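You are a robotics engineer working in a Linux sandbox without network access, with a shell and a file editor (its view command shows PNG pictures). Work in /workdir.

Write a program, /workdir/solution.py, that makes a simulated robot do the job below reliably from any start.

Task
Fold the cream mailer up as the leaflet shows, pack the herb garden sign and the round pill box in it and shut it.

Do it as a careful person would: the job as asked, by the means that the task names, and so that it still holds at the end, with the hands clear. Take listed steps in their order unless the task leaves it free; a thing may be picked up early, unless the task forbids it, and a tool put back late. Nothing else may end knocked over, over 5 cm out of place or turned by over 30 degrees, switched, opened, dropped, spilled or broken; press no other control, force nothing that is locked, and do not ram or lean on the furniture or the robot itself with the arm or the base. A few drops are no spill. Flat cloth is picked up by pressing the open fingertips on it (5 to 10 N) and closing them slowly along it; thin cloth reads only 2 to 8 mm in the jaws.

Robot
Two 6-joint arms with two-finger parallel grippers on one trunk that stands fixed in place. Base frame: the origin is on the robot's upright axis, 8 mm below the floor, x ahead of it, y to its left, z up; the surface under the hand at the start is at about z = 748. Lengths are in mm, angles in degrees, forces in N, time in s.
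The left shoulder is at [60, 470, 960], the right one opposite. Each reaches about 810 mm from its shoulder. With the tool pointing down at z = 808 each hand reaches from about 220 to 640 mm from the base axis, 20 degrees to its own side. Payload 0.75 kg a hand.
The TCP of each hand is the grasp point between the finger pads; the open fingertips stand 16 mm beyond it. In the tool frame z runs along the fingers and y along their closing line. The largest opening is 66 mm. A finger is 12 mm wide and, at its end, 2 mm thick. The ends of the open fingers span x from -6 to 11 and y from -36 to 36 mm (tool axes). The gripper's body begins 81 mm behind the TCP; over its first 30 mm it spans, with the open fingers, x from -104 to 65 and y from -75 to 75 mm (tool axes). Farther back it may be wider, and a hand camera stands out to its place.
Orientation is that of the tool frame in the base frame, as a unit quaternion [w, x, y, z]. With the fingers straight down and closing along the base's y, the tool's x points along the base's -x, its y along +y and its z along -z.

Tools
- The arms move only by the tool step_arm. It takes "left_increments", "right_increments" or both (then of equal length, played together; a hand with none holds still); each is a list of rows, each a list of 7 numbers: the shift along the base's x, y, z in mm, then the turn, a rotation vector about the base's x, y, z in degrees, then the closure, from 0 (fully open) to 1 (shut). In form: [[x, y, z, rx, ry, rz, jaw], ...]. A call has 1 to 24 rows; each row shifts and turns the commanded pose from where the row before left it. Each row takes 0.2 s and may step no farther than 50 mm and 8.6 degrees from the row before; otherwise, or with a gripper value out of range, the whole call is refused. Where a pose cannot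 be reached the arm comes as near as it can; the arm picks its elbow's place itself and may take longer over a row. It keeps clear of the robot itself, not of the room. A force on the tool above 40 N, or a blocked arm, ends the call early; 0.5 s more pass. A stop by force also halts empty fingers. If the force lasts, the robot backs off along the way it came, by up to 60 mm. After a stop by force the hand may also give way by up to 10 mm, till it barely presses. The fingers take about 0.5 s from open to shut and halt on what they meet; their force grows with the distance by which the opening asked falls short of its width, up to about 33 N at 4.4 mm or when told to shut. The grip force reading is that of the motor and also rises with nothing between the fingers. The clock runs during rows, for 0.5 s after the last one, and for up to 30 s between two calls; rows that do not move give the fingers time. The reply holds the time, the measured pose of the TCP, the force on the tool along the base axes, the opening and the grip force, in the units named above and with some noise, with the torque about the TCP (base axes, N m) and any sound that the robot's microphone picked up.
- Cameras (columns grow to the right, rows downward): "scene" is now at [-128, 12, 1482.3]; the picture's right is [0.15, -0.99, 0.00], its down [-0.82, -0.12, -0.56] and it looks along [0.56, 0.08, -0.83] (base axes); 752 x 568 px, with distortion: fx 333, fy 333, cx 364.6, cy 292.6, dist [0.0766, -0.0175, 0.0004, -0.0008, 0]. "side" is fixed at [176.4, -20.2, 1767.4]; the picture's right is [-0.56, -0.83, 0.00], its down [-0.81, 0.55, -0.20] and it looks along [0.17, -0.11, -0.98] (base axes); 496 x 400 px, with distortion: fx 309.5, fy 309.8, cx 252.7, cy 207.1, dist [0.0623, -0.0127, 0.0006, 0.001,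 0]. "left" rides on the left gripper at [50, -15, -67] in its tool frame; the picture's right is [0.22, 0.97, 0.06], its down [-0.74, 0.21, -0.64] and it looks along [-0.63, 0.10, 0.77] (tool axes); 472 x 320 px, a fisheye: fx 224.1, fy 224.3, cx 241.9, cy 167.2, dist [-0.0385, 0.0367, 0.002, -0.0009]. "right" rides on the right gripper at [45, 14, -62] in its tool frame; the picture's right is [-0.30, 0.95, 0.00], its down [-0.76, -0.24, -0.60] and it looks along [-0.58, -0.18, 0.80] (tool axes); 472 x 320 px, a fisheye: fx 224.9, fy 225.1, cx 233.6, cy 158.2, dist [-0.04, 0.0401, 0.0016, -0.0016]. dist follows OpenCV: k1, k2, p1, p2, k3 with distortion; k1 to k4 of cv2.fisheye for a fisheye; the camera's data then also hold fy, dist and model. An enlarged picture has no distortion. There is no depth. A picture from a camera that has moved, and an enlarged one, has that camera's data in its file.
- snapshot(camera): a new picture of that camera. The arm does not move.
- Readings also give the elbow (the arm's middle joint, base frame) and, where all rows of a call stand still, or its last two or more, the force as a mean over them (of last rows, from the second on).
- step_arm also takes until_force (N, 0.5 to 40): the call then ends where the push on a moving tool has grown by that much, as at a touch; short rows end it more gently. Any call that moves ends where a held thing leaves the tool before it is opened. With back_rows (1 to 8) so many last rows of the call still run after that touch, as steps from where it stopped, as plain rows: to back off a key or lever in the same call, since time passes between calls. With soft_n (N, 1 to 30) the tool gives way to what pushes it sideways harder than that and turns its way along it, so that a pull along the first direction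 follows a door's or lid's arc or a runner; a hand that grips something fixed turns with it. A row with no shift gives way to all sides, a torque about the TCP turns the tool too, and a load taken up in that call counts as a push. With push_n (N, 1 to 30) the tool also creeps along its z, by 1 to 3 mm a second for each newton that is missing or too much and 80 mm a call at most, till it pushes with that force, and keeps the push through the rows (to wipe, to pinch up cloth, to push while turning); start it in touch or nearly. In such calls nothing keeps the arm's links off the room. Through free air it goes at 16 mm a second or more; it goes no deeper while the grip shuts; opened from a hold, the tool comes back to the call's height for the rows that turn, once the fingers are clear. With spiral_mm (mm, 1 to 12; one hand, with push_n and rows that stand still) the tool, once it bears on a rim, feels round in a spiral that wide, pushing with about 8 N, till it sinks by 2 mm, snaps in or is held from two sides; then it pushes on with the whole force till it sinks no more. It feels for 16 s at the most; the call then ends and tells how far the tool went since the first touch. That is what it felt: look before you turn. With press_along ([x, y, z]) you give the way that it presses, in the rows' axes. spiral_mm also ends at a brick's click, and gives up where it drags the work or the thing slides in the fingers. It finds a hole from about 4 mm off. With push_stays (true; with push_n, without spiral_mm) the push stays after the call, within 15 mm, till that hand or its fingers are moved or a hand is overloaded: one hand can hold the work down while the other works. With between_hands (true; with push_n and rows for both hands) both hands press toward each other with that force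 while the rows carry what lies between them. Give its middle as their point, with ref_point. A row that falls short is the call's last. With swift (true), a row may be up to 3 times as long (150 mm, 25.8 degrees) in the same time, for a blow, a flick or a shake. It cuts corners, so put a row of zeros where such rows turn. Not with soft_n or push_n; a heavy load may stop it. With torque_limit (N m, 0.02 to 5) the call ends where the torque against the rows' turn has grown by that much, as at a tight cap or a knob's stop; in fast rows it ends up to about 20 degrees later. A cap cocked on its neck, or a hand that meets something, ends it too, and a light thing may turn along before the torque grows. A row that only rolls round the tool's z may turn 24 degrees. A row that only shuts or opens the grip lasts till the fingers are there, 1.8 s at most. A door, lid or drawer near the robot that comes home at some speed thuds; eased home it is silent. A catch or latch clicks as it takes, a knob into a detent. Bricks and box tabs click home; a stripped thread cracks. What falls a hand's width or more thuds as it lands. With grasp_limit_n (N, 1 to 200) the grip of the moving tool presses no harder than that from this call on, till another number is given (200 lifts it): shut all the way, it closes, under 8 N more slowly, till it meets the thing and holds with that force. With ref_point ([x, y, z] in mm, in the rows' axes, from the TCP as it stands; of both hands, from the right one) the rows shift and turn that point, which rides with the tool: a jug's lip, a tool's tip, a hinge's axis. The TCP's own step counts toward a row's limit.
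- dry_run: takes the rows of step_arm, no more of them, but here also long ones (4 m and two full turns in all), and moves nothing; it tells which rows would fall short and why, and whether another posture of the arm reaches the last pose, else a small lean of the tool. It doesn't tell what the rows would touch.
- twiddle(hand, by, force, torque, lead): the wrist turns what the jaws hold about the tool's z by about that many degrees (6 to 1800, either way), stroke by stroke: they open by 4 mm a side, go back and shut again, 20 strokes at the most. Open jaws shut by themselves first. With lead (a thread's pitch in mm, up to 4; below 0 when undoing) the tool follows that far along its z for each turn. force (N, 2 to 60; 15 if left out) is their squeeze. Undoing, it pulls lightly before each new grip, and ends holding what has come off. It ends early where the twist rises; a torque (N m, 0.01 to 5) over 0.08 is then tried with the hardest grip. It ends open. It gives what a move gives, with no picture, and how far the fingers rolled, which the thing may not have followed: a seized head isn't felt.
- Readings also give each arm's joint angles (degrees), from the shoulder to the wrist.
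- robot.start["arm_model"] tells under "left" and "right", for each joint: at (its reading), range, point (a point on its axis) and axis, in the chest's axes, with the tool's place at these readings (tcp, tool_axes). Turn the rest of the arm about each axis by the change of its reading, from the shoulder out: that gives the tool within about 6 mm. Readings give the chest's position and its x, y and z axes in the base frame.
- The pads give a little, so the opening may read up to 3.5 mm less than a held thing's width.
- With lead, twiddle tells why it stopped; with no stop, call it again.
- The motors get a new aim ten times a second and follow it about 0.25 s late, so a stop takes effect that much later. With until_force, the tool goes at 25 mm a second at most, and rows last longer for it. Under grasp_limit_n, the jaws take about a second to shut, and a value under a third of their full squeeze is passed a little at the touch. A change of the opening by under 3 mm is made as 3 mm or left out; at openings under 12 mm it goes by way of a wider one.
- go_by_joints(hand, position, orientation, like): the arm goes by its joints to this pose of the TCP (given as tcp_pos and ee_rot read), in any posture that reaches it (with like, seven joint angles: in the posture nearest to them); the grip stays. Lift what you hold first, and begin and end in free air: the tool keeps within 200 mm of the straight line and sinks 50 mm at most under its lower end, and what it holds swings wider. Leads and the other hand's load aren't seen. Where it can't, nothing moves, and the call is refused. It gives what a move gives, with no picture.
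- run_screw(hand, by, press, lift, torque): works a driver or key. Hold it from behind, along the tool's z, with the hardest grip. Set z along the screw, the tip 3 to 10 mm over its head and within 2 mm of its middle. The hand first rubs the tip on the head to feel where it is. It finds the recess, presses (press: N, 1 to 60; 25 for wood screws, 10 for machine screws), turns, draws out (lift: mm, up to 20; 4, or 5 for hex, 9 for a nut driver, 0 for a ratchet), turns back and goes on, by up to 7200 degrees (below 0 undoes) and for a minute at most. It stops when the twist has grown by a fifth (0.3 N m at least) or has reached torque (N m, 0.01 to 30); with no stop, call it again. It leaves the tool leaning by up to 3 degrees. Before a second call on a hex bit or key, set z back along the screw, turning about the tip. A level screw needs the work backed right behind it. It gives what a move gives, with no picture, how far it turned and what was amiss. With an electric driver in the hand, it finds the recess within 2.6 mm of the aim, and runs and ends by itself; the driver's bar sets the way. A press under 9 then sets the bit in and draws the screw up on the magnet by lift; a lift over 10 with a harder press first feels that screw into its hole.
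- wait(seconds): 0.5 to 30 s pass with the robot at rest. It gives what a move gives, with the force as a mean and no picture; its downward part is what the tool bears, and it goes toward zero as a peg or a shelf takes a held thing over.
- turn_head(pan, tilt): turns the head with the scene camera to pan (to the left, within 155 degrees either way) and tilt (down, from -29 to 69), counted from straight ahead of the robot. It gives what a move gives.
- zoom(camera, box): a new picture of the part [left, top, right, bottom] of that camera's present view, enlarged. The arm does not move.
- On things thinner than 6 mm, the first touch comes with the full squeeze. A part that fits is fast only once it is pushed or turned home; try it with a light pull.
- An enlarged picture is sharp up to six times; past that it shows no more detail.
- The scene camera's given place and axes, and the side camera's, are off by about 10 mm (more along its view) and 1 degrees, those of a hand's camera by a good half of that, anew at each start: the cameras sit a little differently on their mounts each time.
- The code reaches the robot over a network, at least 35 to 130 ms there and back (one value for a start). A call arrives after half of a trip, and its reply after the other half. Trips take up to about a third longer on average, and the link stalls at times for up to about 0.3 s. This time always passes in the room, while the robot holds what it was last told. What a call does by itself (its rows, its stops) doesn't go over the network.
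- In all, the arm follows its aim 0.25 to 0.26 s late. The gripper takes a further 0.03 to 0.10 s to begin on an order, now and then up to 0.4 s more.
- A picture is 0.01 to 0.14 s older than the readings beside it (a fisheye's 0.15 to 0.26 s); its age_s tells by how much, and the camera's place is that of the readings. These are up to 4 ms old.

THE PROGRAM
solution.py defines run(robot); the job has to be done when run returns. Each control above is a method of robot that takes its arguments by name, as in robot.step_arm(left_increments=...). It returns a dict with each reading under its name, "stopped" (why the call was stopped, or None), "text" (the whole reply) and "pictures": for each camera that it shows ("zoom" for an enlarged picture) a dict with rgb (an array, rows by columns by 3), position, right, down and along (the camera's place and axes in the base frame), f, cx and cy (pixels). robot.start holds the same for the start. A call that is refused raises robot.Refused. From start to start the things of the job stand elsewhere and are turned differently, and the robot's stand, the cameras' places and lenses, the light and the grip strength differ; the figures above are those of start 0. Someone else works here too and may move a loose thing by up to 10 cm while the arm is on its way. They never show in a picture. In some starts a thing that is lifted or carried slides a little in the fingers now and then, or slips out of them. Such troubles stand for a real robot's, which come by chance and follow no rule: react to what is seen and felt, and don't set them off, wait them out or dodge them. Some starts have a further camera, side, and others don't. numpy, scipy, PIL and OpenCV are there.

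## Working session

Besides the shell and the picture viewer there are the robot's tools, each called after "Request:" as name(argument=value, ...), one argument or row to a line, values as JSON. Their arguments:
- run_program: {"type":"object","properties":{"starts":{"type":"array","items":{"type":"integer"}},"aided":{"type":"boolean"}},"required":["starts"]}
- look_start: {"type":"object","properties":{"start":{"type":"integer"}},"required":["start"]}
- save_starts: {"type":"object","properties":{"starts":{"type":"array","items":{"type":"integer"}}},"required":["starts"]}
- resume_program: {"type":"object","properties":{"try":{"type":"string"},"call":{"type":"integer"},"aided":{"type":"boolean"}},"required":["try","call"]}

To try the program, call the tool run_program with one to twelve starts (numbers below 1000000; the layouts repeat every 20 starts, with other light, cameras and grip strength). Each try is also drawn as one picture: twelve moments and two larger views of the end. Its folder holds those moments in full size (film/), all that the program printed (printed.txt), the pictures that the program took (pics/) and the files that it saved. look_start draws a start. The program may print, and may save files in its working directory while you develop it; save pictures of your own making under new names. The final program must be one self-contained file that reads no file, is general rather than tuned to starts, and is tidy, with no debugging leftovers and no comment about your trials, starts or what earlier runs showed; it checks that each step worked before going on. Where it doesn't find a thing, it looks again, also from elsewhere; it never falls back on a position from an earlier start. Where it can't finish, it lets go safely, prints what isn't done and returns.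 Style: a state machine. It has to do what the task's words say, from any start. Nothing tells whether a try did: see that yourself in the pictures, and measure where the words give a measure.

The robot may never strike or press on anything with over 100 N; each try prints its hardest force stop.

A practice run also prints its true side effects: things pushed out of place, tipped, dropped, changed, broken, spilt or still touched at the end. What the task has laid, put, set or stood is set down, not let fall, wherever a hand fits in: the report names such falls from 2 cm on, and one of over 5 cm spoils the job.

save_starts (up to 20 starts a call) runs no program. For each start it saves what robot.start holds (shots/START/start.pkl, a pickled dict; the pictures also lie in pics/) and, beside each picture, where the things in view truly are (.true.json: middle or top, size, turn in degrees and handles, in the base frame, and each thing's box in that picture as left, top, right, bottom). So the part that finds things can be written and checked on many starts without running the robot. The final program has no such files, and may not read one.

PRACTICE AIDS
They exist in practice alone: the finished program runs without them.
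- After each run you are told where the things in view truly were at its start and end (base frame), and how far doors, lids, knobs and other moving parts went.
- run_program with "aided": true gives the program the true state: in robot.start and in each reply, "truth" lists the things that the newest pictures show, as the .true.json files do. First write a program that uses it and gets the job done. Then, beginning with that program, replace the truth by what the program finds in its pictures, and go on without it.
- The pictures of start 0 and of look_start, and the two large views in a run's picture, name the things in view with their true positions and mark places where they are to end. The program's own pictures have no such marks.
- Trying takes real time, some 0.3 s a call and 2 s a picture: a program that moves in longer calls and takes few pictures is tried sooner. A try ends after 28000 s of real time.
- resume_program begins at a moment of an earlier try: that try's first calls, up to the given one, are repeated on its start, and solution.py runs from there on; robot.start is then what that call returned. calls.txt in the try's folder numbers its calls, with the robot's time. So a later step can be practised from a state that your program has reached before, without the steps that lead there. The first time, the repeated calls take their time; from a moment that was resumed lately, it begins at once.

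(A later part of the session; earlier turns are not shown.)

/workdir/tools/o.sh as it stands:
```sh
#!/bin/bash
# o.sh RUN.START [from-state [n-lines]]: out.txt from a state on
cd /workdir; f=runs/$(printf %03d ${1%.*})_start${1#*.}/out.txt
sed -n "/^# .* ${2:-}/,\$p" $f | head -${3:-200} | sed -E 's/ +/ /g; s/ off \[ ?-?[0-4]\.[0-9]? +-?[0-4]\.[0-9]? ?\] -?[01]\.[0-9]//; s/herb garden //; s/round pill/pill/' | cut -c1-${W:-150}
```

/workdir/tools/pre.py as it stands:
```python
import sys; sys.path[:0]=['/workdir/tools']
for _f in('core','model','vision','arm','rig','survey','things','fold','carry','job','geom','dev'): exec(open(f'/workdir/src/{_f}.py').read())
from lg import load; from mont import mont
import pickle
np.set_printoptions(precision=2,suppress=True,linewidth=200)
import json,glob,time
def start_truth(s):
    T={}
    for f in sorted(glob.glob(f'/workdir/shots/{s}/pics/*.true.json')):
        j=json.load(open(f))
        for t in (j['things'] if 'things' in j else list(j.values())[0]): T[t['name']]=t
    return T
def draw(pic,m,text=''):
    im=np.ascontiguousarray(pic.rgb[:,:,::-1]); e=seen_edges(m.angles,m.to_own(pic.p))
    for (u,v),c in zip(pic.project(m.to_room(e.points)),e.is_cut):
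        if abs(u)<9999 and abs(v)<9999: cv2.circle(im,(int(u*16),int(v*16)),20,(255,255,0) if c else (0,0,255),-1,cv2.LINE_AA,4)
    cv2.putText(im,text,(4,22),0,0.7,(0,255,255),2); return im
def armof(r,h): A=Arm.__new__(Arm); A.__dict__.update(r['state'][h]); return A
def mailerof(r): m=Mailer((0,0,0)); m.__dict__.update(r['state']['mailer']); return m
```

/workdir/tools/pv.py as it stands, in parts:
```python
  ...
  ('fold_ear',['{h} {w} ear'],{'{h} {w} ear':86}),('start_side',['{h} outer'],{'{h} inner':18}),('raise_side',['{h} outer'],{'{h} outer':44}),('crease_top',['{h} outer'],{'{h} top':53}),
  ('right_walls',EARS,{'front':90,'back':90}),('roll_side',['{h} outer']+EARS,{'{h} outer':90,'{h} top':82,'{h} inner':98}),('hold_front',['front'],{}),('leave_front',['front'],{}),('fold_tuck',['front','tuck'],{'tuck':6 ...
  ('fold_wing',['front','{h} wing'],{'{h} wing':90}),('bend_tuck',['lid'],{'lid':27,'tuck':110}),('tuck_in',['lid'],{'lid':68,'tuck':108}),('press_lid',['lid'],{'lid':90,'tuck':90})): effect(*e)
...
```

```bash
cd /workdir && sed -i "s/right_walls/press_ears/g" tools/pv.py && cat tools/pv.py | sed -n 1,70p && timeout 550 python3 tools/pv.py end 14 2>&1 | tail -50
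```

```text
# offline preview (no physics, perfect sight): pv.py [-v] STOP start...
exec(open('/workdir/tools/pre.py').read())
np.set_printoptions(precision=0)
V='-v' in sys.argv; args=[a for a in sys.argv[1:] if a!='-v']
def say(*a): print(*a)
SKIP=[]
class Fake(Rig):
    def __init__(s,st): s.arms={h:Arm(h,st) for h in HANDS}; s.heard=[]; s.t=0
    def peek(s,*a): pass
    def note(s,*a):
        if a[0]=='aside': print('  ',*a)
    def move(s,paths,speed=30,free=False,**o):
        P={h:s.rows(s.arms[h],p,speed) for h,p in paths.items()}; N=max(map(len,P.values())); worst={}; m=job.mailer; s.t+=N*.2+.6*np.ceil(N/24)
        for i in range(N-1,-1,-1):
            S={}
            for h in HANDS:
                p,R,j=P[h][min(i,len(P[h])-1)][:3] if h in P else (*s.arms[h].aim,s.arms[h].jaw); S[h]=(p,R,max(66*(1-j),HELD.get(h,0)))
                if h not in P: continue
                for n,(d,part) in clearance(h,*S[h],m.origin,m.axes,m.angles,hanging_on(SKIP)).items():
                    if d<(10 if n=='slab' else 3) and d<worst.get(h[0]+':'+ab(n),(99,))[0]: worst[h[0]+':'+ab(n)]=(d,part,i)
                for t in joint_trouble(h,p,R): worst.setdefault(h[0]+':'+t.split()[0],(t,i))
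            if i%2==0 or i==N-1:
                d,part=hands_gap(S['left'],S['right']) if np.linalg.norm(S['left'][0]-S['right'][0])<320 else (99,'')
                if d<12 and d<worst.get('hands',(99,))[0]: worst['hands']=(d,part,i)
        f=[f for f in traceback.extract_stack() if f.name not in('move','go','home','press','w')][-1]
        if worst: print("   ??",f.name,f.lineno,'|',N," ".join("%s%s"%(k,str(v).replace("'","").replace(", ",",")) for k,v in worst.items()))
        for h,rows in P.items():
            a=s.arms[h]; p,R,a.jaw,a.push=rows[-1]; a.aim=(p,R); a.read=a.to_read(p,R)
            if o.get('grasp_limit_n')==16: HELD[h]=48
            if o.get('grasp_limit_n')==200: HELD[h]=0
            a.width=max(66*(1-a.jaw),HELD.get(h,0))
def effect(name,skip,sets):
    f=globals()[name]
    def w(*a,**k):
        F=lambda n:n.format(h=a[0].name,w=a[1] if len(a)>1 else '')
        SKIP[:]=map(F,skip); r=f(*a,**k); job.mailer.angles.update({F(n):v for n,v in sets.items()}); SKIP[:]=[]; g.heard.append('click'); return r
    globals()[name]=w
EARS=[f'{h} {w} ear' for h in HANDS for w in('front','back')]
for e in (('start_back_wall',['back'],{'back':6}),('raise_back_wall',['back'],{'back':38}),('set_back_wall',['back'],{'back':71}),('start_front_wall',['front'],{'front':12}),('raise_front_wall',['front'],{'front':70}),
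  ('fold_ear',['{h} {w} ear'],{'{h} {w} ear':86}),('start_side',['{h} outer'],{'{h} inner':18}),('raise_side',['{h} outer'],{'{h} outer':44}),('crease_top',['{h} outer'],{'{h} top':53}),
  ('press_ears',EARS,{'front':90,'back':90}),('roll_side',['{h} outer']+EARS,{'{h} outer':90,'{h} top':82,'{h} inner':98}),('hold_front',['front'],{}),('leave_front',['front'],{}),('fold_tuck',['front','tuck'],{'tuck':61}),
  ('fold_wing',['front','{h} wing'],{'{h} wing':90}),('bend_tuck',['lid'],{'lid':27,'tuck':110}),('tuck_in',['lid'],{'lid':68,'tuck':108}),('press_lid',['lid'],{'lid':90,'tuck':90})): effect(*e)
def find_from_hand(eyes,hand,item,middle,span,enough=0):
    if span==24: item.origin=middle; item.yaw=job.mailer.yaw
    return True
for s in args[1:]:
    st=pickle.load(open(f'/workdir/shots/{s}/start.pkl','rb')); T=start_truth(s); g=Fake(st); job=Job(g); m=job.mailer; HELD={}
    pic=Picture(st['pictures']['scene']); search_mailer(pic,m,240,180,12); search_mailer(pic,m,16,6,4); fit_mailer(pic,m); own=m.to_own(pic.p),m.axes.T@pic.R
    t=T['cream mailer']; m.origin=vec(*t['centre'][:2],t['foot_top_z'][0]); m.yaw=t['yaw']+90; pic.p,pic.R=m.to_room(own[0]),m.axes@own[1]
    for it in job.items: t=T[it.name]; it.origin=vec(*t['centre'][:2],m.origin[2]); it.yaw=t['yaw']; it.size=t['size'][0]/it.length
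    job.table=tb=Table(pic,m); [tb.leave_out(i) for i in job.items]; o=tb.obstacles[1:]; tb.obstacles=np.vstack([tb.obstacles[:1],o[pic.sample(pic.red,pic.project(o))>np.percentile(pic.red,60)]]); job.look=lambda *c:[m.angles[n] for n in c]
    job.find_items=lambda:(job.both_to((290,-400,240),(90,10,90)),job.hands_home())
    job.is_shut=lambda:True; state=job.back_wall; print('START',s)
    while state and state.__name__!=args[0]:
        if V: print('#',state.__name__,'%.0f'%g.t)
        n=state.__name__; state=state()
        if n in('align','centre'): print('  ',n,m.origin)
START 14
   aside [ 295. -395.  732.] 180.2692430782356
   ?? slide 31 | 8 r:Rwing(2,rail,7)
   ?? slide 33 | 9 r:Rbear(0,tip+,8) r:Rwing(0,d405,8)
   ?? scoop 56 | 3 hands(10,d405/rail,2)
   ?? scoop 56 | 3 hands(9,d405/rail,2)
   ?? scoop 61 | 7 hands(10,d405/rail,2)
   ?? side_wall 331 | 5 l:Lfear(0,tip-,2) l:Lbear(0,tip+,2)
   ?? press_ridge 328 | 7 r:Router(0,tip+,6) r:Rtop(0,tip+,6) r:Rinner(0,tip-,6)
   ?? start_side 200 | 2 r:Router(0,tip+,1) r:Rtop(0,tip+,1) r:Rinner(0,tip-,1)
   ?? start_side 205 | 9 r:Router(0,tip+,8) r:Rtop(0,tip+,8) r:Rinner(0,tip-,8)
   ?? leave_box 192 | 12 r:Router(0,tip+,3) r:Rtop(0,tip+,3) r:Rinner(0,tip-,3)
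   ?? release 88 | 2 r:Rtop(2,root+,1) r:Rinner(1,root+,1)
   ?? release 88 | 2 l:Ltop(2,root-,1) l:Linner(1,root-,1)
   ?? fold_tuck 374 | 18 r:Rwing(0,root-,17)
   ?? fold_tuck 376 | 26 r:Rwing(1,root-,0)
   ?? fold_wing 396 | 7 r:lid(0,tip-,6)
   ?? fold_wing 396 | 7 l:lid(0,tip+,6)
   ?? hold_side 420 | 7 l:Louter(1,tip+,6) l:Ltop(0,tip+,6) l:Linner(2,tip+,6)
   ?? shut 413 | 11 l:Louter(1,tip+,3) l:Ltop(0,tip+,3) l:Linner(2,tip+,3)
```

Request:
run_program(
  starts=[14,15,104,113,121,122,123,127],
  aided=true,
)

```text
start 14: the program ran to its end; ended at 719 s after 480 calls; force stops 0; side effects: none; picture: runs/074_start14/film.png
truly, at the start (base frame, mm): cream mailer middle [339.0, 142.0, 734.0], turned -93.0 degrees; herb garden sign middle [334.0, -219.0, 740.0], turned -175.0 degrees; cream mailer inside top [343.0, 142.0, 735.0], turned -93.0 degrees; round pill box middle [245.0, 439.0, 741.0], turned 33.0 degrees; cream mailer left inner wall middle [348.0, 328.0, 734.0], turned to 0.0 degrees (shut 90.0, open 0.0); cream mailer left wall top middle [347.0, 295.0, 734.0], turned to 0.0 degrees (shut 90.0, open 0.0); cream mailer left outer wall middle [345.0, 261.0, 734.0], turned to -0.0 degrees (shut 90.0, open 0.0); cream mailer right inner wall middle [330.0, -43.0, 734.0], turned to 0.0 degrees (shut 90.0, open 0.0); cream mailer right wall top middle [332.0, -10.0, 734.0], turned to 0.0 degrees (shut 90.0, open 0.0); cream mailer right outer wall middle [333.0, 24.0, 734.0], turned to -0.0 degrees (shut 90.0, open 0.0); cream mailer left back ear middle [427.0, 247.0, 734.0], turned to 0.0 degrees (shut 90.0, open 0.0); cream mailer right front ear middle [251.0, 38.0, 734.0], turned to -0.0 degrees (shut 90.0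, open 0.0); cream mailer left front ear middle [261.0, 255.0, 734.0], turned to -0.0 degrees (shut 90.0, open 0.0); cream mailer right back ear middle [417.0, 30.0, 734.0], turned to 0.0 degrees (shut 90.0, open 0.0); cream mailer left lid wing middle [512.0, 234.0, 734.0], turned to 0.0 degrees (shut 90.0, open 0.0); cream mailer front wall middle [255.0, 147.0, 734.0], turned to 0.0 degrees (shut 90.0, open 0.0)
truly, at the end (base frame, mm): cream mailer middle [405.0, -30.0, 734.0], turned -92.0 degrees; herb garden sign middle [409.0, -61.0, 743.0], turned -2.0 degrees; round pill box middle [414.0, 3.0, 744.0], turned -109.0 degrees; cream mailer right wall top middle [403.0, -115.0, 796.0], turned to 79.5 degrees (shut 90.0, open 0.0); cream mailer left wall top middle [407.0, 55.0, 796.0], turned to 81.1 degrees (shut 90.0, open 0.0); cream mailer right outer wall middle [403.0, -118.0, 765.0], turned to 89.6 degrees (shut 90.0, open 0.0); cream mailer right front ear middle [372.0, -114.0, 763.0], turned to 89.5 degrees (shut 90.0, open 0.0); cream mailer right inner wall middle [403.0, -111.0, 766.0], turned to 99.7 degrees (shut 90.0, open 0.0); cream mailer left outer wall middle [408.0, 59.0, 765.0], turned to 89.6 degrees (shut 90.0, open 0.0); cream mailer right lid wing middle [404.0, -106.0, 770.0], turned to 91.3 degrees (shut 90.0, open 0.0); cream mailer left front ear middle [377.0, 56.0, 763.0], turned to 89.5 degrees (shut 90.0, open 0.0); cream mailer left inner wall middle [407.0, 51.0, 766.0], turned to 98.2 degrees (shut 90.0, open 0.0); cream mailer left lid wing middle [408.0, 46.0, 770.0], turned to 91.3 degrees (shut 90.0, open 0.0); cream mailer left back ear middle [437.0, 54.0, 763.0], turned to 89.5 degrees (shut 90.0, open 0.0);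 cream mailer lid middle [406.0, -30.0, 793.0], turned to 91.3 degrees (shut 90.0, open 0.0); cream mailer tuck flap middle [354.0, -29.0, 763.0], turned to 88.3 degrees (shut 90.0, open 0.0)
truly, parts that move: cream mailer left inner wall turns from 90 (shut) to 0 (open) degrees: 0 at the start, 0 to 108 on the way, 98.2 at the end; cream mailer left wall top turns from 90 (shut) to 0 (open) degrees: 0 at the start, -0.3 to 98 on the way, 81.1 at the end; cream mailer left outer wall turns from 90 (shut) to 0 (open) degrees: -0 at the start, -5.8 to 90.4 on the way, 89.6 at the end; cream mailer right inner wall turns from 90 (shut) to 0 (open) degrees: 0 at the start, 0 to 110.3 on the way, 99.7 at the end; cream mailer right wall top turns from 90 (shut) to 0 (open) degrees: 0 at the start, -0.1 to 96.1 on the way, 79.5 at the end; cream mailer right outer wall turns from 90 (shut) to 0 (open) degrees: -0 at the start, -0 to 93.6 on the way, 89.6 at the end; cream mailer left back ear turns from 90 (shut) to 0 (open) degrees: 0 at the start, -9.1 to 166.8 on the way, 89.5 at the end; cream mailer right front ear turns from 90 (shut) to 0 (open) degrees: -0 at the start, -5.4 to 162.9 on the way, 89.5 at the end

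start 15: the program ran to its end; ended at 665 s after 443 calls; force stops 0; side effects: none; picture: runs/074_start15/film.png
truly, at the start (base frame, mm): cream mailer middle [312.0, 28.0, 737.0], turned -125.0 degrees; herb garden sign middle [345.0, -277.0, 743.0], turned -70.0 degrees; cream mailer inside top [315.0, 26.0, 739.0], turned -125.0 degrees; round pill box middle [307.0, 318.0, 744.0], turned -139.0 degrees; cream mailer left front ear middle [306.0, 165.0, 737.0], turned to -0.0 degrees (shut 90.0, open 0.0); cream mailer left outer wall middle [380.0, 126.0, 737.0], turned to -0.0 degrees (shut 90.0, open 0.0); cream mailer left wall top middle [399.0, 154.0, 737.0], turned to 0.0 degrees (shut 90.0, open 0.0); cream mailer front wall middle [243.0, 76.0, 737.0], turned to 0.0 degrees (shut 90.0, open 0.0); cream mailer left inner wall middle [418.0, 181.0, 737.0], turned to 0.0 degrees (shut 90.0, open 0.0); cream mailer right outer wall middle [244.0, -70.0, 737.0], turned to -0.0 degrees (shut 90.0, open 0.0); cream mailer right back ear middle [318.0, -109.0, 737.0], turned to 0.0 degrees (shut 90.0, open 0.0); cream mailer right wall top middle [225.0, -97.0, 737.0], turned to 0.0 degrees (shut 90.0, open 0.0); cream mailer right inner wall middle [206.0, -125.0, 737.0], turned to 0.0 degrees (shut 90.0, open 0.0); cream mailer back wall middle [382.0, -20.0, 737.0], turned to -0.0 degrees (shut 90.0, open 0.0); cream mailer left back ear middle [442.0, 70.0, 737.0], turned to 0.0 degrees (shut 90.0, open 0.0); cream mailer right front ear middle [182.0, -14.0, 737.0], turned to -0.0 degrees (shut 90.0, open 0.0)
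truly, at the end (base frame, mm): cream mailer middle [405.0, -27.0, 737.0], turned -90.0 degrees; herb garden sign middle [412.0, -58.0, 746.0], turned 0.0 degrees; cream mailer inside top [409.0, -27.0, 739.0], turned -90.0 degrees; round pill box middle [411.0, 3.0, 747.0], turned 135.0 degrees; cream mailer right wall top middle [405.0, -112.0, 799.0], turned to 83.1 degrees (shut 90.0, open 0.0); cream mailer left wall top middle [405.0, 58.0, 799.0], turned to 80.8 degrees (shut 90.0, open 0.0); cream mailer right outer wall middle [405.0, -116.0, 768.0], turned to 89.6 degrees (shut 90.0, open 0.0); cream mailer right front ear middle [375.0, -112.0, 767.0], turned to 89.5 degrees (shut 90.0, open 0.0); cream mailer right inner wall middle [405.0, -109.0, 769.0], turned to 96.2 degrees (shut 90.0, open 0.0); cream mailer right lid wing middle [406.0, -104.0, 773.0], turned to 89.8 degrees (shut 90.0, open 0.0); cream mailer right back ear middle [435.0, -112.0, 766.0], turned to 89.5 degrees (shut 90.0, open 0.0); cream mailer left outer wall middle [405.0, 61.0, 768.0], turned to 89.6 degrees (shut 90.0, open 0.0); cream mailer left front ear middle [374.0, 58.0, 767.0], turned to 89.5 degrees (shut 90.0, open 0.0); cream mailer left inner wall middle [405.0, 54.0, 769.0], turned to 98.4 degrees (shut 90.0, open 0.0); cream mailer left lid wing middle [406.0, 49.0, 773.0], turned to 91.4 degrees (shut 90.0, open 0.0); cream mailer left back ear middle [434.0, 58.0, 766.0], turned to 89.5 degrees (shut 90.0, open 0.0)
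truly, parts that move: cream mailer left front ear turns from 90 (shut) to 0 (open) degrees: -0 at the start, -5.4 to 161.9 on the way, 89.5 at the end; cream mailer left outer wall turns from 90 (shut) to 0 (open) degrees: -0 at the start, -5.8 to 90.4 on the way, 89.6 at the end; cream mailer left wall top turns from 90 (shut) to 0 (open) degrees: 0 at the start, -0.3 to 99.2 on the way, 80.8 at the end; cream mailer front wall turns from 90 (shut) to 0 (open) degrees: 0 at the start, 0 to 140.7 on the way, 89.2 at the end; cream mailer left inner wall turns from 90 (shut) to 0 (open) degrees: 0 at the start, 0 to 109.5 on the way, 98.4 at the end; cream mailer right outer wall turns from 90 (shut) to 0 (open) degrees: -0 at the start, -0 to 92.5 on the way, 89.6 at the end; cream mailer right back ear turns from 90 (shut) to 0 (open) degrees: 0 at the start, -9.1 to 166.6 on the way, 89.5 at the end; cream mailer right wall top turns from 90 (shut) to 0 (open) degrees: 0 at the start, 0 to 98.7 on the way, 83.1 at the end

start 104: the program ran to its end; ended at 672 s after 456 calls; force stops 0; side effects: none; picture: runs/074_start104/film.png
truly, at the start (base frame, mm): cream mailer middle [295.0, -36.0, 746.0], turned -76.0 degrees; herb garden sign middle [317.0, -338.0, 753.0], turned -151.0 degrees; cream mailer inside top [299.0, -35.0, 748.0], turned -76.0 degrees; round pill box middle [447.0, 217.0, 753.0], turned 14.0 degrees; cream mailer left back ear middle [350.0, 89.0, 746.0], turned to 0.0 degrees (shut 90.0, open 0.0); cream mailer left outer wall middle [267.0, 80.0, 746.0], turned to -0.0 degrees (shut 90.0, open 0.0); cream mailer left wall top middle [259.0, 113.0, 746.0], turned to 0.0 degrees (shut 90.0, open 0.0);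 cream mailer left lid wing middle [434.0, 100.0, 746.0], turned to 0.0 degrees (shut 90.0, open 0.0); cream mailer back wall middle [377.0, -16.0, 746.0], turned to -0.0 degrees (shut 90.0, open 0.0); cream mailer left inner wall middle [251.0, 145.0, 746.0], turned to 0.0 degrees (shut 90.0, open 0.0); cream mailer right inner wall middle [339.0, -217.0, 746.0], turned to 0.0 degrees (shut 90.0, open 0.0); cream mailer right wall top middle [331.0, -184.0, 746.0], turned to 0.0 degrees (shut 90.0, open 0.0); cream mailer lid middle [458.0, 4.0, 746.0], turned to -0.0 degrees (shut 90.0, open 0.0); cream mailer left front ear middle [189.0, 50.0, 746.0], turned to -0.0 degrees (shut 90.0, open 0.0); cream mailer right outer wall middle [323.0, -152.0, 746.0], turned to -0.0 degrees (shut 90.0, open 0.0); cream mailer right back ear middle [402.0, -122.0, 746.0], turned to 0.0 degrees (shut 90.0, open 0.0)
truly, at the end (base frame, mm): cream mailer middle [386.0, -28.0, 746.0], turned -92.0 degrees; herb garden sign middle [386.0, -62.0, 756.0], turned -1.0 degrees; cream mailer inside top [390.0, -28.0, 748.0], turned -92.0 degrees; cream mailer right wall top middle [382.0, -113.0, 808.0], turned to 86.9 degrees (shut 90.0, open 0.0); cream mailer left wall top middle [389.0, 57.0, 808.0], turned to 80.9 degrees (shut 90.0, open 0.0); cream mailer right outer wall middle [382.0, -117.0, 777.0], turned to 89.6 degrees (shut 90.0, open 0.0); cream mailer right front ear middle [351.0, -112.0, 776.0], turned to 89.5 degrees (shut 90.0, open 0.0); cream mailer right inner wall middle [382.0, -109.0, 778.0], turned to 92.4 degrees (shut 90.0, open 0.0); cream mailer right lid wing middle [383.0, -105.0, 783.0], turned to 89.9 degrees (shut 90.0, open 0.0); cream mailer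 right back ear middle [412.0, -114.0, 775.0], turned to 89.5 degrees (shut 90.0, open 0.0); cream mailer left outer wall middle [389.0, 60.0, 777.0], turned to 89.6 degrees (shut 90.0, open 0.0); cream mailer left front ear middle [359.0, 58.0, 776.0], turned to 89.5 degrees (shut 90.0, open 0.0); cream mailer left inner wall middle [389.0, 53.0, 778.0], turned to 98.3 degrees (shut 90.0, open 0.0); cream mailer left lid wing middle [390.0, 48.0, 783.0], turned to 91.2 degrees (shut 90.0, open 0.0); cream mailer left back ear middle [419.0, 56.0, 775.0], turned to 89.5 degrees (shut 90.0, open 0.0); cream mailer lid middle [386.0, -28.0, 805.0], turned to 91.3 degrees (shut 90.0, open 0.0)
truly, parts that move: cream mailer left back ear turns from 90 (shut) to 0 (open) degrees: 0 at the start, -10.9 to 170.6 on the way, 89.5 at the end; cream mailer left outer wall turns from 90 (shut) to 0 (open) degrees: -0 at the start, -2.5 to 90.5 on the way, 89.6 at the end; cream mailer left wall top turns from 90 (shut) to 0 (open) degrees: 0 at the start, -0.4 to 100.4 on the way, 80.9 at the end; cream mailer left lid wing turns from 90 (shut) to 0 (open) degrees: 0 at the start, 0 to 172 on the way, 91.2 at the end; cream mailer back wall turns from 90 (shut) to 0 (open) degrees: -0 at the start, -0 to 143.1 on the way, 91.2 at the end; cream mailer left inner wall turns from 90 (shut) to 0 (open) degrees: 0 at the start, 0 to 108 on the way, 98.3 at the end; cream mailer right inner wall turns from 90 (shut) to 0 (open) degrees: 0 at the start, 0 to 109.5 on the way, 92.4 at the end; cream mailer right wall top turns from 90 (shut) to 0 (open) degrees: 0 at the start, 0 to 98.2 on the way, 86.9 at the end

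start 113: the program ran to its end; ended at 710 s after 440 calls; force stops 0; side effects: none; picture: runs/074_start113/film.png
truly, at the start (base frame, mm): cream mailer middle [275.0, 88.0, 733.0], turned -101.0 degrees; herb garden sign middle [244.0, -260.0, 739.0], turned -37.0 degrees; cream mailer inside top [278.0, 87.0, 735.0], turned -101.0 degrees; round pill box middle [378.0, 342.0, 740.0], turned 65.0 degrees; cream mailer left back ear middle [376.0, 179.0, 733.0], turned to 0.0 degrees (shut 90.0, open 0.0); cream mailer left inner wall middle [309.0, 271.0, 733.0], turned to 0.0 degrees (shut 90.0, open 0.0); cream mailer left wall top middle [303.0, 238.0, 733.0], turned to 0.0 degrees (shut 90.0, open 0.0); cream mailer left outer wall middle [296.0, 205.0, 733.0], turned to -0.0 degrees (shut 90.0, open 0.0); cream mailer left lid wing middle [458.0, 154.0, 733.0], turned to 0.0 degrees (shut 90.0, open 0.0); cream mailer right wall top middle [246.0, -63.0, 733.0], turned to 0.0 degrees (shut 90.0, open 0.0); cream mailer right outer wall middle [253.0, -29.0, 733.0], turned to -0.0 degrees (shut 90.0, open 0.0); cream mailer right inner wall middle [240.0, -95.0, 733.0], turned to 0.0 degrees (shut 90.0, open 0.0); cream mailer right back ear middle [336.0, -35.0, 733.0], turned to 0.0 degrees (shut 90.0, open 0.0); cream mailer back wall middle [358.0, 72.0, 733.0], turned to -0.0 degrees (shut 90.0, open 0.0); cream mailer left front ear middle [213.0, 210.0, 733.0], turned to -0.0 degrees (shut 90.0, open 0.0); cream mailer right front ear middle [173.0, -4.0, 733.0], turned to -0.0 degrees (shut 90.0, open 0.0)
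truly, at the end (base frame, mm): cream mailer middle [404.0, -26.0, 733.0], turned -88.0 degrees; herb garden sign middle [411.0, -57.0, 742.0], turned -178.0 degrees; round pill box middle [407.0, 6.0, 743.0], turned -13.0 degrees; cream mailer right wall top middle [407.0, -111.0, 795.0], turned to 80.3 degrees (shut 90.0, open 0.0); cream mailer left wall top middle [401.0, 59.0, 795.0], turned to 80.7 degrees (shut 90.0, open 0.0); cream mailer right outer wall middle [407.0, -115.0, 764.0], turned to 89.6 degrees (shut 90.0, open 0.0); cream mailer right front ear middle [376.0, -112.0, 763.0], turned to 89.5 degrees (shut 90.0, open 0.0); cream mailer left outer wall middle [401.0, 62.0, 764.0], turned to 89.6 degrees (shut 90.0, open 0.0); cream mailer right inner wall middle [407.0, -108.0, 765.0], turned to 99.0 degrees (shut 90.0, open 0.0); cream mailer right lid wing middle [408.0, -103.0, 769.0], turned to 89.8 degrees (shut 90.0, open 0.0); cream mailer left front ear middle [370.0, 58.0, 763.0], turned to 89.5 degrees (shut 90.0, open 0.0); cream mailer left inner wall middle [401.0, 55.0, 765.0], turned to 98.6 degrees (shut 90.0, open 0.0); cream mailer right back ear middle [437.0, -110.0, 762.0], turned to 89.5 degrees (shut 90.0, open 0.0); cream mailer left lid wing middle [402.0, 51.0, 769.0], turned to 90.5 degrees (shut 90.0, open 0.0); cream mailer left back ear middle [430.0, 60.0, 762.0], turned to 89.5 degrees (shut 90.0, open 0.0); cream mailer lid middle [404.0, -26.0, 792.0], turned to 91.3 degrees (shut 90.0, open 0.0)
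truly, parts that move: cream mailer left back ear turns from 90 (shut) to 0 (open) degrees: 0 at the start, -12.4 to 168.9 on the way, 89.5 at the end; cream mailer left inner wall turns from 90 (shut) to 0 (open) degrees: 0 at the start, 0 to 108.7 on the way, 98.6 at the end; cream mailer left wall top turns from 90 (shut) to 0 (open) degrees: 0 at the start, -0.3 to 99.2 on the way, 80.7 at the end; cream mailer left outer wall turns from 90 (shut) to 0 (open) degrees: -0 at the start, -4.3 to 90.4 on the way, 89.6 at the end; cream mailer left lid wing turns from 90 (shut) to 0 (open) degrees: 0 at the start, 0 to 172 on the way, 90.5 at the end; cream mailer right wall top turns from 90 (shut) to 0 (open) degrees: 0 at the start, 0 to 98 on the way, 80.3 at the end; cream mailer right outer wall turns from 90 (shut) to 0 (open) degrees: -0 at the start, -0 to 94.6 on the way, 89.6 at the end; cream mailer right inner wall turns from 90 (shut) to 0 (open) degrees: 0 at the start, -0.1 to 109.9 on the way, 99 at the end

start 121: the program ran to its end; ended at 690 s after 458 calls; force stops 0; side effects: none; picture: runs/074_start121/film.png
truly, at the start (base frame, mm): cream mailer middle [327.0, 98.0, 747.0], turned -82.0 degrees; herb garden sign middle [393.0, -237.0, 754.0], turned 133.0 degrees; cream mailer inside top [331.0, 99.0, 749.0], turned -82.0 degrees; round pill box middle [349.0, 385.0, 754.0], turned -35.0 degrees; cream mailer right inner wall middle [353.0, -86.0, 747.0], turned to 0.0 degrees (shut 90.0, open 0.0); cream mailer right wall top middle [348.0, -53.0, 747.0], turned to 0.0 degrees (shut 90.0, open 0.0); cream mailer right outer wall middle [343.0, -20.0, 747.0], turned to -0.0 degrees (shut 90.0, open 0.0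); cream mailer right front ear middle [260.0, -21.0, 747.0], turned to -0.0 degrees (shut 90.0, open 0.0); cream mailer right back ear middle [424.0, 2.0, 747.0], turned to 0.0 degrees (shut 90.0, open 0.0); cream mailer front wall middle [243.0, 86.0, 747.0], turned to 0.0 degrees (shut 90.0, open 0.0); cream mailer right lid wing middle [507.0, 23.0, 747.0], turned to 0.0 degrees (shut 90.0, open 0.0); cream mailer left outer wall middle [310.0, 216.0, 747.0], turned to -0.0 degrees (shut 90.0, open 0.0); cream mailer left wall top middle [305.0, 249.0, 747.0], turned to 0.0 degrees (shut 90.0, open 0.0); cream mailer back wall middle [411.0, 110.0, 747.0], turned to -0.0 degrees (shut 90.0, open 0.0); cream mailer left back ear middle [394.0, 217.0, 747.0], turned to 0.0 degrees (shut 90.0, open 0.0); cream mailer left inner wall middle [301.0, 282.0, 747.0], turned to 0.0 degrees (shut 90.0, open 0.0)
truly, at the end (base frame, mm): cream mailer middle [384.0, -32.0, 747.0], turned -93.0 degrees; herb garden sign middle [383.0, -63.0, 757.0], turned 177.0 degrees; cream mailer inside top [388.0, -32.0, 749.0], turned -93.0 degrees; round pill box middle [390.0, 0.0, 757.0], turned -119.0 degrees; cream mailer right wall top middle [379.0, -117.0, 809.0], turned to 86.0 degrees (shut 90.0, open 0.0); cream mailer left wall top middle [388.0, 53.0, 809.0], turned to 81.0 degrees (shut 90.0, open 0.0); cream mailer right outer wall middle [379.0, -121.0, 778.0], turned to 89.6 degrees (shut 90.0, open 0.0); cream mailer right back ear middle [409.0, -119.0, 776.0], turned to 89.5 degrees (shut 90.0, open 0.0); cream mailer right inner wall middle [380.0, -114.0, 779.0], turned to 93.3 degrees (shut 90.0, open 0.0); cream mailer right lid wing middle [381.0, -108.0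, 784.0], turned to 92.1 degrees (shut 90.0, open 0.0); cream mailer right front ear middle [349.0, -116.0, 777.0], turned to 89.5 degrees (shut 90.0, open 0.0); cream mailer left outer wall middle [388.0, 56.0, 778.0], turned to 89.6 degrees (shut 90.0, open 0.0); cream mailer left front ear middle [358.0, 54.0, 777.0], turned to 89.5 degrees (shut 90.0, open 0.0); cream mailer left inner wall middle [388.0, 49.0, 779.0], turned to 98.2 degrees (shut 90.0, open 0.0); cream mailer left lid wing middle [389.0, 45.0, 784.0], turned to 90.1 degrees (shut 90.0, open 0.0); cream mailer left back ear middle [418.0, 51.0, 776.0], turned to 89.5 degrees (shut 90.0, open 0.0)
truly, parts that move: cream mailer right inner wall turns from 90 (shut) to 0 (open) degrees: 0 at the start, 0 to 107.3 on the way, 93.3 at the end; cream mailer right wall top turns from 90 (shut) to 0 (open) degrees: 0 at the start, -0.5 to 96.7 on the way, 86 at the end; cream mailer right outer wall turns from 90 (shut) to 0 (open) degrees: -0 at the start, -0.3 to 95.2 on the way, 89.6 at the end; cream mailer right front ear turns from 90 (shut) to 0 (open) degrees: -0 at the start, -6.4 to 163.3 on the way, 89.5 at the end; cream mailer right back ear turns from 90 (shut) to 0 (open) degrees: 0 at the start, -10.8 to 168.3 on the way, 89.5 at the end; cream mailer front wall turns from 90 (shut) to 0 (open) degrees: 0 at the start, 0 to 141.3 on the way, 89.2 at the end; cream mailer right lid wing turns from 90 (shut) to 0 (open) degrees: 0 at the start, -0.6 to 170.3 on the way, 92.1 at the end; cream mailer left outer wall turns from 90 (shut) to 0 (open) degrees: -0 at the start, -1.1 to 90.5 on the way, 89.6 at the end

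start 122: the program ran to its end; ended at 723 s after 484 calls; force stops 0; side effects: om pill was dropped, not set down; round pill box was let fall 5 cm into its place; picture: runs/074_start122/film.png
truly, at the start (base frame, mm): cream mailer middle [334.0, -67.0, 738.0], turned -89.0 degrees; herb garden sign middle [341.0, 222.0, 745.0], turned 158.0 degrees; cream mailer inside top [338.0, -67.0, 740.0], turned -89.0 degrees; round pill box middle [309.0, -355.0, 745.0], turned -82.0 degrees; cream mailer right inner wall middle [337.0, -253.0, 738.0], turned to 0.0 degrees (shut 90.0, open 0.0); cream mailer left wall top middle [331.0, 86.0, 738.0], turned to 0.0 degrees (shut 90.0, open 0.0); cream mailer right wall top middle [337.0, -220.0, 738.0], turned to 0.0 degrees (shut 90.0, open 0.0); cream mailer left outer wall middle [332.0, 52.0, 738.0], turned to -0.0 degrees (shut 90.0, open 0.0); cream mailer left inner wall middle [331.0, 119.0, 738.0], turned to 0.0 degrees (shut 90.0, open 0.0); cream mailer right outer wall middle [336.0, -186.0, 738.0], turned to -0.0 degrees (shut 90.0, open 0.0); cream mailer right back ear middle [419.0, -174.0, 738.0], turned to 0.0 degrees (shut 90.0, open 0.0); cream mailer left back ear middle [415.0, 43.0, 738.0], turned to 0.0 degrees (shut 90.0, open 0.0); cream mailer left front ear middle [249.0, 40.0, 738.0], turned to -0.0 degrees (shut 90.0, open 0.0); cream mailer right front ear middle [253.0, -177.0, 738.0], turned to -0.0 degrees (shut 90.0, open 0.0); cream mailer right lid wing middle [504.0, -163.0, 738.0], turned to 0.0 degrees (shut 90.0, open 0.0); cream mailer left lid wing middle [500.0, 36.0, 738.0], turned to 0.0 degrees (shut 90.0, open 0.0)
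truly, at the end (base frame, mm): cream mailer middle [402.0, -34.0, 738.0], turned -91.0 degrees; herb garden sign middle [410.0, -5.0, 748.0], turned -2.0 degrees; cream mailer inside top [406.0, -34.0, 740.0], turned -91.0 degrees; round pill box middle [293.0, -382.0, 745.0], turned -84.0 degrees; cream mailer right wall top middle [400.0, -119.0, 800.0], turned to 80.4 degrees (shut 90.0, open 0.0); cream mailer right outer wall middle [400.0, -123.0, 769.0], turned to 89.6 degrees (shut 90.0, open 0.0); cream mailer right front ear middle [370.0, -119.0, 768.0], turned to 89.5 degrees (shut 90.0, open 0.0); cream mailer right inner wall middle [400.0, -115.0, 771.0], turned to 98.9 degrees (shut 90.0, open 0.0); cream mailer left wall top middle [403.0, 51.0, 800.0], turned to 80.4 degrees (shut 90.0, open 0.0); cream mailer right lid wing middle [401.0, -110.0, 775.0], turned to 92.1 degrees (shut 90.0, open 0.0); cream mailer right back ear middle [430.0, -120.0, 767.0], turned to 89.5 degrees (shut 90.0, open 0.0); cream mailer left outer wall middle [403.0, 54.0, 769.0], turned to 89.6 degrees (shut 90.0, open 0.0); cream mailer left front ear middle [372.0, 52.0, 768.0], turned to 89.5 degrees (shut 90.0, open 0.0); cream mailer left inner wall middle [403.0, 47.0, 771.0], turned to 98.9 degrees (shut 90.0, open 0.0); cream mailer left lid wing middle [404.0, 43.0, 775.0], turned to 90.0 degrees (shut 90.0, open 0.0); cream mailer left back ear middle [433.0, 51.0, 767.0], turned to 89.5 degrees (shut 90.0, open 0.0)
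truly, parts that move: cream mailer right inner wall turns from 90 (shut) to 0 (open) degrees: 0 at the start, 0 to 109.4 on the way, 98.9 at the end; cream mailer left wall top turns from 90 (shut) to 0 (open) degrees: 0 at the start, -0.3 to 100.1 on the way, 80.4 at the end; cream mailer right wall top turns from 90 (shut) to 0 (open) degrees: 0 at the start, 0 to 98.3 on the way, 80.4 at the end; cream mailer left outer wall turns from 90 (shut) to 0 (open) degrees: -0 at the start, -4.1 to 90.4 on the way, 89.6 at the end; cream mailer left inner wall turns from 90 (shut) to 0 (open) degrees: 0 at the start, 0 to 108.4 on the way, 98.9 at the end; cream mailer right outer wall turns from 90 (shut) to 0 (open) degrees: -0 at the start, -0 to 94.5 on the way, 89.6 at the end; cream mailer right back ear turns from 90 (shut) to 0 (open) degrees: 0 at the start, -10.1 to 168.1 on the way, 89.5 at the end; cream mailer left back ear turns from 90 (shut) to 0 (open) degrees: 0 at the start, -10.1 to 171.2 on the way, 89.5 at the end

start 123: the program ran to its end; ended at 764 s after 497 calls; force stops 0; side effects: none; picture: runs/074_start123/film.png
truly, at the start (base frame, mm): cream mailer middle [374.0, 68.0, 744.0], turned -78.0 degrees; herb garden sign middle [464.0, -240.0, 751.0], turned -119.0 degrees; cream mailer inside top [378.0, 69.0, 745.0], turned -78.0 degrees; round pill box middle [531.0, 322.0, 751.0], turned 115.0 degrees; cream mailer right front ear middle [316.0, -56.0, 744.0], turned to -0.0 degrees (shut 90.0, open 0.0); cream mailer right wall top middle [406.0, -82.0, 744.0], turned to 0.0 degrees (shut 90.0, open 0.0); cream mailer right outer wall middle [399.0, -49.0, 744.0], turned to -0.0 degrees (shut 90.0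, open 0.0); cream mailer right inner wall middle [413.0, -114.0, 744.0], turned to 0.0 degrees (shut 90.0, open 0.0); cream mailer front wall middle [292.0, 50.0, 744.0], turned to 0.0 degrees (shut 90.0, open 0.0); cream mailer right back ear middle [478.0, -21.0, 744.0], turned to 0.0 degrees (shut 90.0, open 0.0); cream mailer left front ear middle [270.0, 157.0, 744.0], turned to -0.0 degrees (shut 90.0, open 0.0); cream mailer left outer wall middle [349.0, 184.0, 744.0], turned to -0.0 degrees (shut 90.0, open 0.0); cream mailer left wall top middle [342.0, 217.0, 744.0], turned to 0.0 degrees (shut 90.0, open 0.0); cream mailer back wall middle [457.0, 86.0, 744.0], turned to -0.0 degrees (shut 90.0, open 0.0); cream mailer left inner wall middle [335.0, 250.0, 744.0], turned to 0.0 degrees (shut 90.0, open 0.0); cream mailer right lid wing middle [559.0, 6.0, 744.0], turned to 0.0 degrees (shut 90.0, open 0.0)
truly, at the end (base frame, mm): cream mailer middle [413.0, -19.0, 744.0], turned -93.0 degrees; herb garden sign middle [416.0, -54.0, 754.0], turned -1.0 degrees; cream mailer inside top [417.0, -20.0, 745.0], turned -93.0 degrees; round pill box middle [421.0, 13.0, 754.0], turned 33.0 degrees; cream mailer left wall top middle [417.0, 66.0, 805.0], turned to 80.5 degrees (shut 90.0, open 0.0); cream mailer right wall top middle [409.0, -105.0, 805.0], turned to 87.3 degrees (shut 90.0, open 0.0); cream mailer left front ear middle [386.0, 67.0, 773.0], turned to 89.5 degrees (shut 90.0, open 0.0); cream mailer left outer wall middle [417.0, 69.0, 774.0], turned to 89.6 degrees (shut 90.0, open 0.0); cream mailer left inner wall middle [417.0, 62.0, 776.0], turned to 98.8 degrees (shut 90.0, open 0.0); cream mailer left lid wing middle [417.0, 55.0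, 780.0], turned to 95.4 degrees (shut 90.0, open 0.0); cream mailer right outer wall middle [409.0, -108.0, 774.0], turned to 89.6 degrees (shut 90.0, open 0.0); cream mailer left back ear middle [446.0, 64.0, 772.0], turned to 89.5 degrees (shut 90.0, open 0.0); cream mailer right front ear middle [378.0, -103.0, 773.0], turned to 89.5 degrees (shut 90.0, open 0.0); cream mailer right inner wall middle [409.0, -101.0, 775.0], turned to 92.0 degrees (shut 90.0, open 0.0); cream mailer right lid wing middle [410.0, -96.0, 780.0], turned to 92.3 degrees (shut 90.0, open 0.0); cream mailer right back ear middle [438.0, -106.0, 772.0], turned to 89.5 degrees (shut 90.0, open 0.0)
truly, parts that move: cream mailer right front ear turns from 90 (shut) to 0 (open) degrees: -0 at the start, -7.2 to 164.6 on the way, 89.5 at the end; cream mailer right wall top turns from 90 (shut) to 0 (open) degrees: 0 at the start, 0 to 98 on the way, 87.3 at the end; cream mailer right outer wall turns from 90 (shut) to 0 (open) degrees: -0 at the start, -0.1 to 94.6 on the way, 89.6 at the end; cream mailer right inner wall turns from 90 (shut) to 0 (open) degrees: 0 at the start, 0 to 106.8 on the way, 92 at the end; cream mailer front wall turns from 90 (shut) to 0 (open) degrees: 0 at the start, 0 to 141.8 on the way, 89.2 at the end; cream mailer right back ear turns from 90 (shut) to 0 (open) degrees: 0 at the start, -14.4 to 165.3 on the way, 89.5 at the end; cream mailer left front ear turns from 90 (shut) to 0 (open) degrees: -0 at the start, -7.2 to 161.8 on the way, 89.5 at the end; cream mailer left outer wall turns from 90 (shut) to 0 (open) degrees: -0 at the start, -3.1 to 90.4 on the way, 89.6 at the end

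start 127: the program ran to its end; ended at 691 s after 470 calls; force stops 0; side effects: none; picture: runs/074_start127/film.png
truly, at the start (base frame, mm): cream mailer middle [231.0, -102.0, 739.0], turned -90.0 degrees; herb garden sign middle [241.0, -360.0, 745.0], turned 136.0 degrees; cream mailer inside top [235.0, -102.0, 740.0], turned -90.0 degrees; round pill box middle [318.0, 206.0, 746.0], turned 26.0 degrees; cream mailer left back ear middle [314.0, 6.0, 739.0], turned to 0.0 degrees (shut 90.0, open 0.0); cream mailer left outer wall middle [231.0, 17.0, 739.0], turned to -0.0 degrees (shut 90.0, open 0.0); cream mailer left wall top middle [231.0, 50.0, 739.0], turned to 0.0 degrees (shut 90.0, open 0.0); cream mailer left inner wall middle [231.0, 84.0, 739.0], turned to 0.0 degrees (shut 90.0, open 0.0); cream mailer left lid wing middle [399.0, -3.0, 739.0], turned to 0.0 degrees (shut 90.0, open 0.0); cream mailer back wall middle [316.0, -102.0, 739.0], turned to -0.0 degrees (shut 90.0, open 0.0); cream mailer left front ear middle [148.0, 6.0, 739.0], turned to -0.0 degrees (shut 90.0, open 0.0); cream mailer lid middle [399.0, -102.0, 739.0], turned to -0.0 degrees (shut 90.0, open 0.0); cream mailer front wall middle [147.0, -103.0, 739.0], turned to -0.0 degrees (shut 90.0, open 0.0); cream mailer right lid wing middle [399.0, -202.0, 739.0], turned to 0.0 degrees (shut 90.0, open 0.0); cream mailer right inner wall middle [232.0, -289.0, 739.0], turned to 0.0 degrees (shut 90.0, open 0.0); cream mailer right back ear middle [315.0, -211.0, 739.0], turned to 0.0 degrees (shut 90.0, open 0.0)
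truly, at the end (base frame, mm): cream mailer middle [399.0, -22.0, 739.0], turned -89.0 degrees; herb garden sign middle [294.0, -379.0, 745.0], turned 136.0 degrees; cream mailer inside top [403.0, -22.0, 740.0], turned -89.0 degrees; round pill box middle [272.0, 296.0, 746.0], turned 26.0 degrees; cream mailer left lid wing middle [453.0, 78.0, 853.0], turned to 0.0 degrees (shut 90.0, open 0.0); cream mailer right lid wing middle [456.0, -121.0, 853.0], turned to 0.8 degrees (shut 90.0, open 0.0); cream mailer left wall top middle [398.0, 63.0, 800.0], turned to 92.8 degrees (shut 90.0, open 0.0); cream mailer right wall top middle [401.0, -108.0, 800.0], turned to 93.1 degrees (shut 90.0, open 0.0); cream mailer left outer wall middle [398.0, 66.0, 770.0], turned to 89.5 degrees (shut 90.0, open 0.0); cream mailer right outer wall middle [401.0, -111.0, 770.0], turned to 89.6 degrees (shut 90.0, open 0.0); cream mailer right front ear middle [370.0, -108.0, 768.0], turned to 89.5 degrees (shut 90.0, open 0.0); cream mailer left front ear middle [368.0, 62.0, 768.0], turned to 89.5 degrees (shut 90.0, open 0.0); cream mailer left inner wall middle [398.0, 59.0, 770.0], turned to 86.5 degrees (shut 90.0, open 0.0); cream mailer right inner wall middle [400.0, -104.0, 770.0], turned to 86.2 degrees (shut 90.0, open 0.0); cream mailer left back ear middle [429.0, 63.0, 768.0], turned to 89.5 degrees (shut 90.0, open 0.0); cream mailer right back ear middle [431.0, -107.0, 768.0], turned to 89.5 degrees (shut 90.0, open 0.0)
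truly, parts that move: cream mailer left back ear turns from 90 (shut) to 0 (open) degrees: 0 at the start, -9.8 to 170.2 on the way, 89.5 at the end; cream mailer left outer wall turns from 90 (shut) to 0 (open) degrees: -0 at the start, -3.5 to 90.4 on the way, 89.5 at the end; cream mailer left wall top turns from 90 (shut) to 0 (open) degrees: 0 at the start, -0.3 to 101.4 on the way, 92.8 at the end; cream mailer left inner wall turns from 90 (shut) to 0 (open) degrees: 0 at the start, 0 to 109.5 on the way, 86.5 at the end; cream mailer left lid wing turns from 90 (shut) to 0 (open) degrees: 0 at the start, 0 to 0 on the way, 0 at the end; cream mailer back wall turns from 90 (shut) to 0 (open) degrees: -0 at the start, -0 to 142.6 on the way, 89.5 at the end; cream mailer left front ear turns from 90 (shut) to 0 (open) degrees: -0 at the start, -5.7 to 162.2 on the way, 89.5 at the end; cream mailer lid turns from 90 (shut) to 0 (open) degrees: -0 at the start, -0.6 to 14.7 on the way, -0.5 at the end
```

```bash
cd /workdir; cp -r src old/src074; grep -E "TROUBLE|CRASH|GIVE" runs/074_*/out.txt; tools/o.sh 74.122 pack 45; echo; tools/o.sh 74.127 pack 50
```

```text
runs/074_start104/out.txt:TROUBLE the lid and its tuck flap do not follow the fingers
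runs/074_start121/out.txt:TROUBLE the lid and its tuck flap do not follow the fingers
runs/074_start122/out.txt:TROUBLE the herb garden sign is not in the fingers
runs/074_start122/out.txt:TROUBLE the round pill box is not in the fingers
runs/074_start123/out.txt:TROUBLE the right hand's camera does not see enough to calibrate the arm
runs/074_start127/out.txt:TROUBLE the left side wall's tabs have not clicked home
runs/074_start127/out.txt:TROUBLE the left side wall's tabs have not clicked home
runs/074_start127/out.txt:TROUBLE the left side wall's tabs have not clicked home
runs/074_start127/out.txt:TROUBLE the left side wall's tabs have not clicked home
runs/074_start127/out.txt:GIVE UP
runs/074_start14/out.txt:TROUBLE the lid and its tuck flap do not follow the fingers
# 341 t=492 pack
 look 345 0.62 [405.9 -32.2] -1 
 . 347 sign True 1.0 [493.7 288.5 735.3] 157.53 0.93
 . 349 sign True 0.99 [496.4 289.2 735.3] 157.69 0.99
 . 350 down [0.5 0.1 5.7]
 . 351 hold 42.2 45.62
 !! 352 take ['stopped in row 3 (left hand): the held thing left the tool; the commanded pose is now the measured one']
 . 353 hold 0.8 45.62
TROUBLE the sign is not in the fingers
 == 354 trouble back=89
# 364 t=522 pack
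 look 368 0.62 [405.8 -32.3] -1 
 . 370 sign True 0.99 [494. 288.1 735.3] 154.99 0.94
 . 372 sign True 0.98 [497.6 288.9 735.3] 155.38 1.01
 . 373 down [0.5 0.8 5.2]
 . 374 hold 42.1 46.3
 . 375 hold 42.1 46.3
 look 377 0.62 [405.9 -32.3] -1 
 . 378 hold 42.1 46.3
 . 379 sign True 0.94 [404.3 0.5 823.4] -0.1 0.97
 == 381 placed 
 . 384 sign True 0.99 [409.6 -3. 738.1] -0.88 0.95
 . 388 pill box True 1.0 [ 293.7 -383. 735.3] -0.0 1.04
 . 390 pill box True 1.0 [ 293.7 -382.7 735.3] 0.0 1.04
 . 391 down [-0.2 1.3 5.5]
 . 392 hold 51.8 52.92
 . 393 hold 51.8 52.92
 !! 394 home ['stopped in row 5 (right hand): the held thing left the tool; the commanded pose is now the measured one']
 look 396 0.63 [405.9 -32.3] -1 
 . 397 hold 0.0 52.92
TROUBLE the pill box is not in the fingers
 == 398 trouble 
# 408 t=588 pack
 look 409 0.62 [405.9 -32.3] -1 
 . 411 pill box True 0.74 [396.6 6.2 738.1] -0.0 0.98
 look 414 0.62 [405.8 -32.3] -1 
# 414 t=600 flaps
 look 415 0.61 [405.9 -32.3] -1 
 look 416 0.61 [405.9 -32.3] -1 tuck=-0
 look 419 0.48 [405.8 -32.8] -0 
 == 423 clamp 
 == 425 tuck tuck=121
 look 430 0.65 [406. -32.8] -0 tuck=62
 look 431 0.65 [406. -32.8] -0 Rwing=-1
 look 434 0.58 [406. -33.4] -0 
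```

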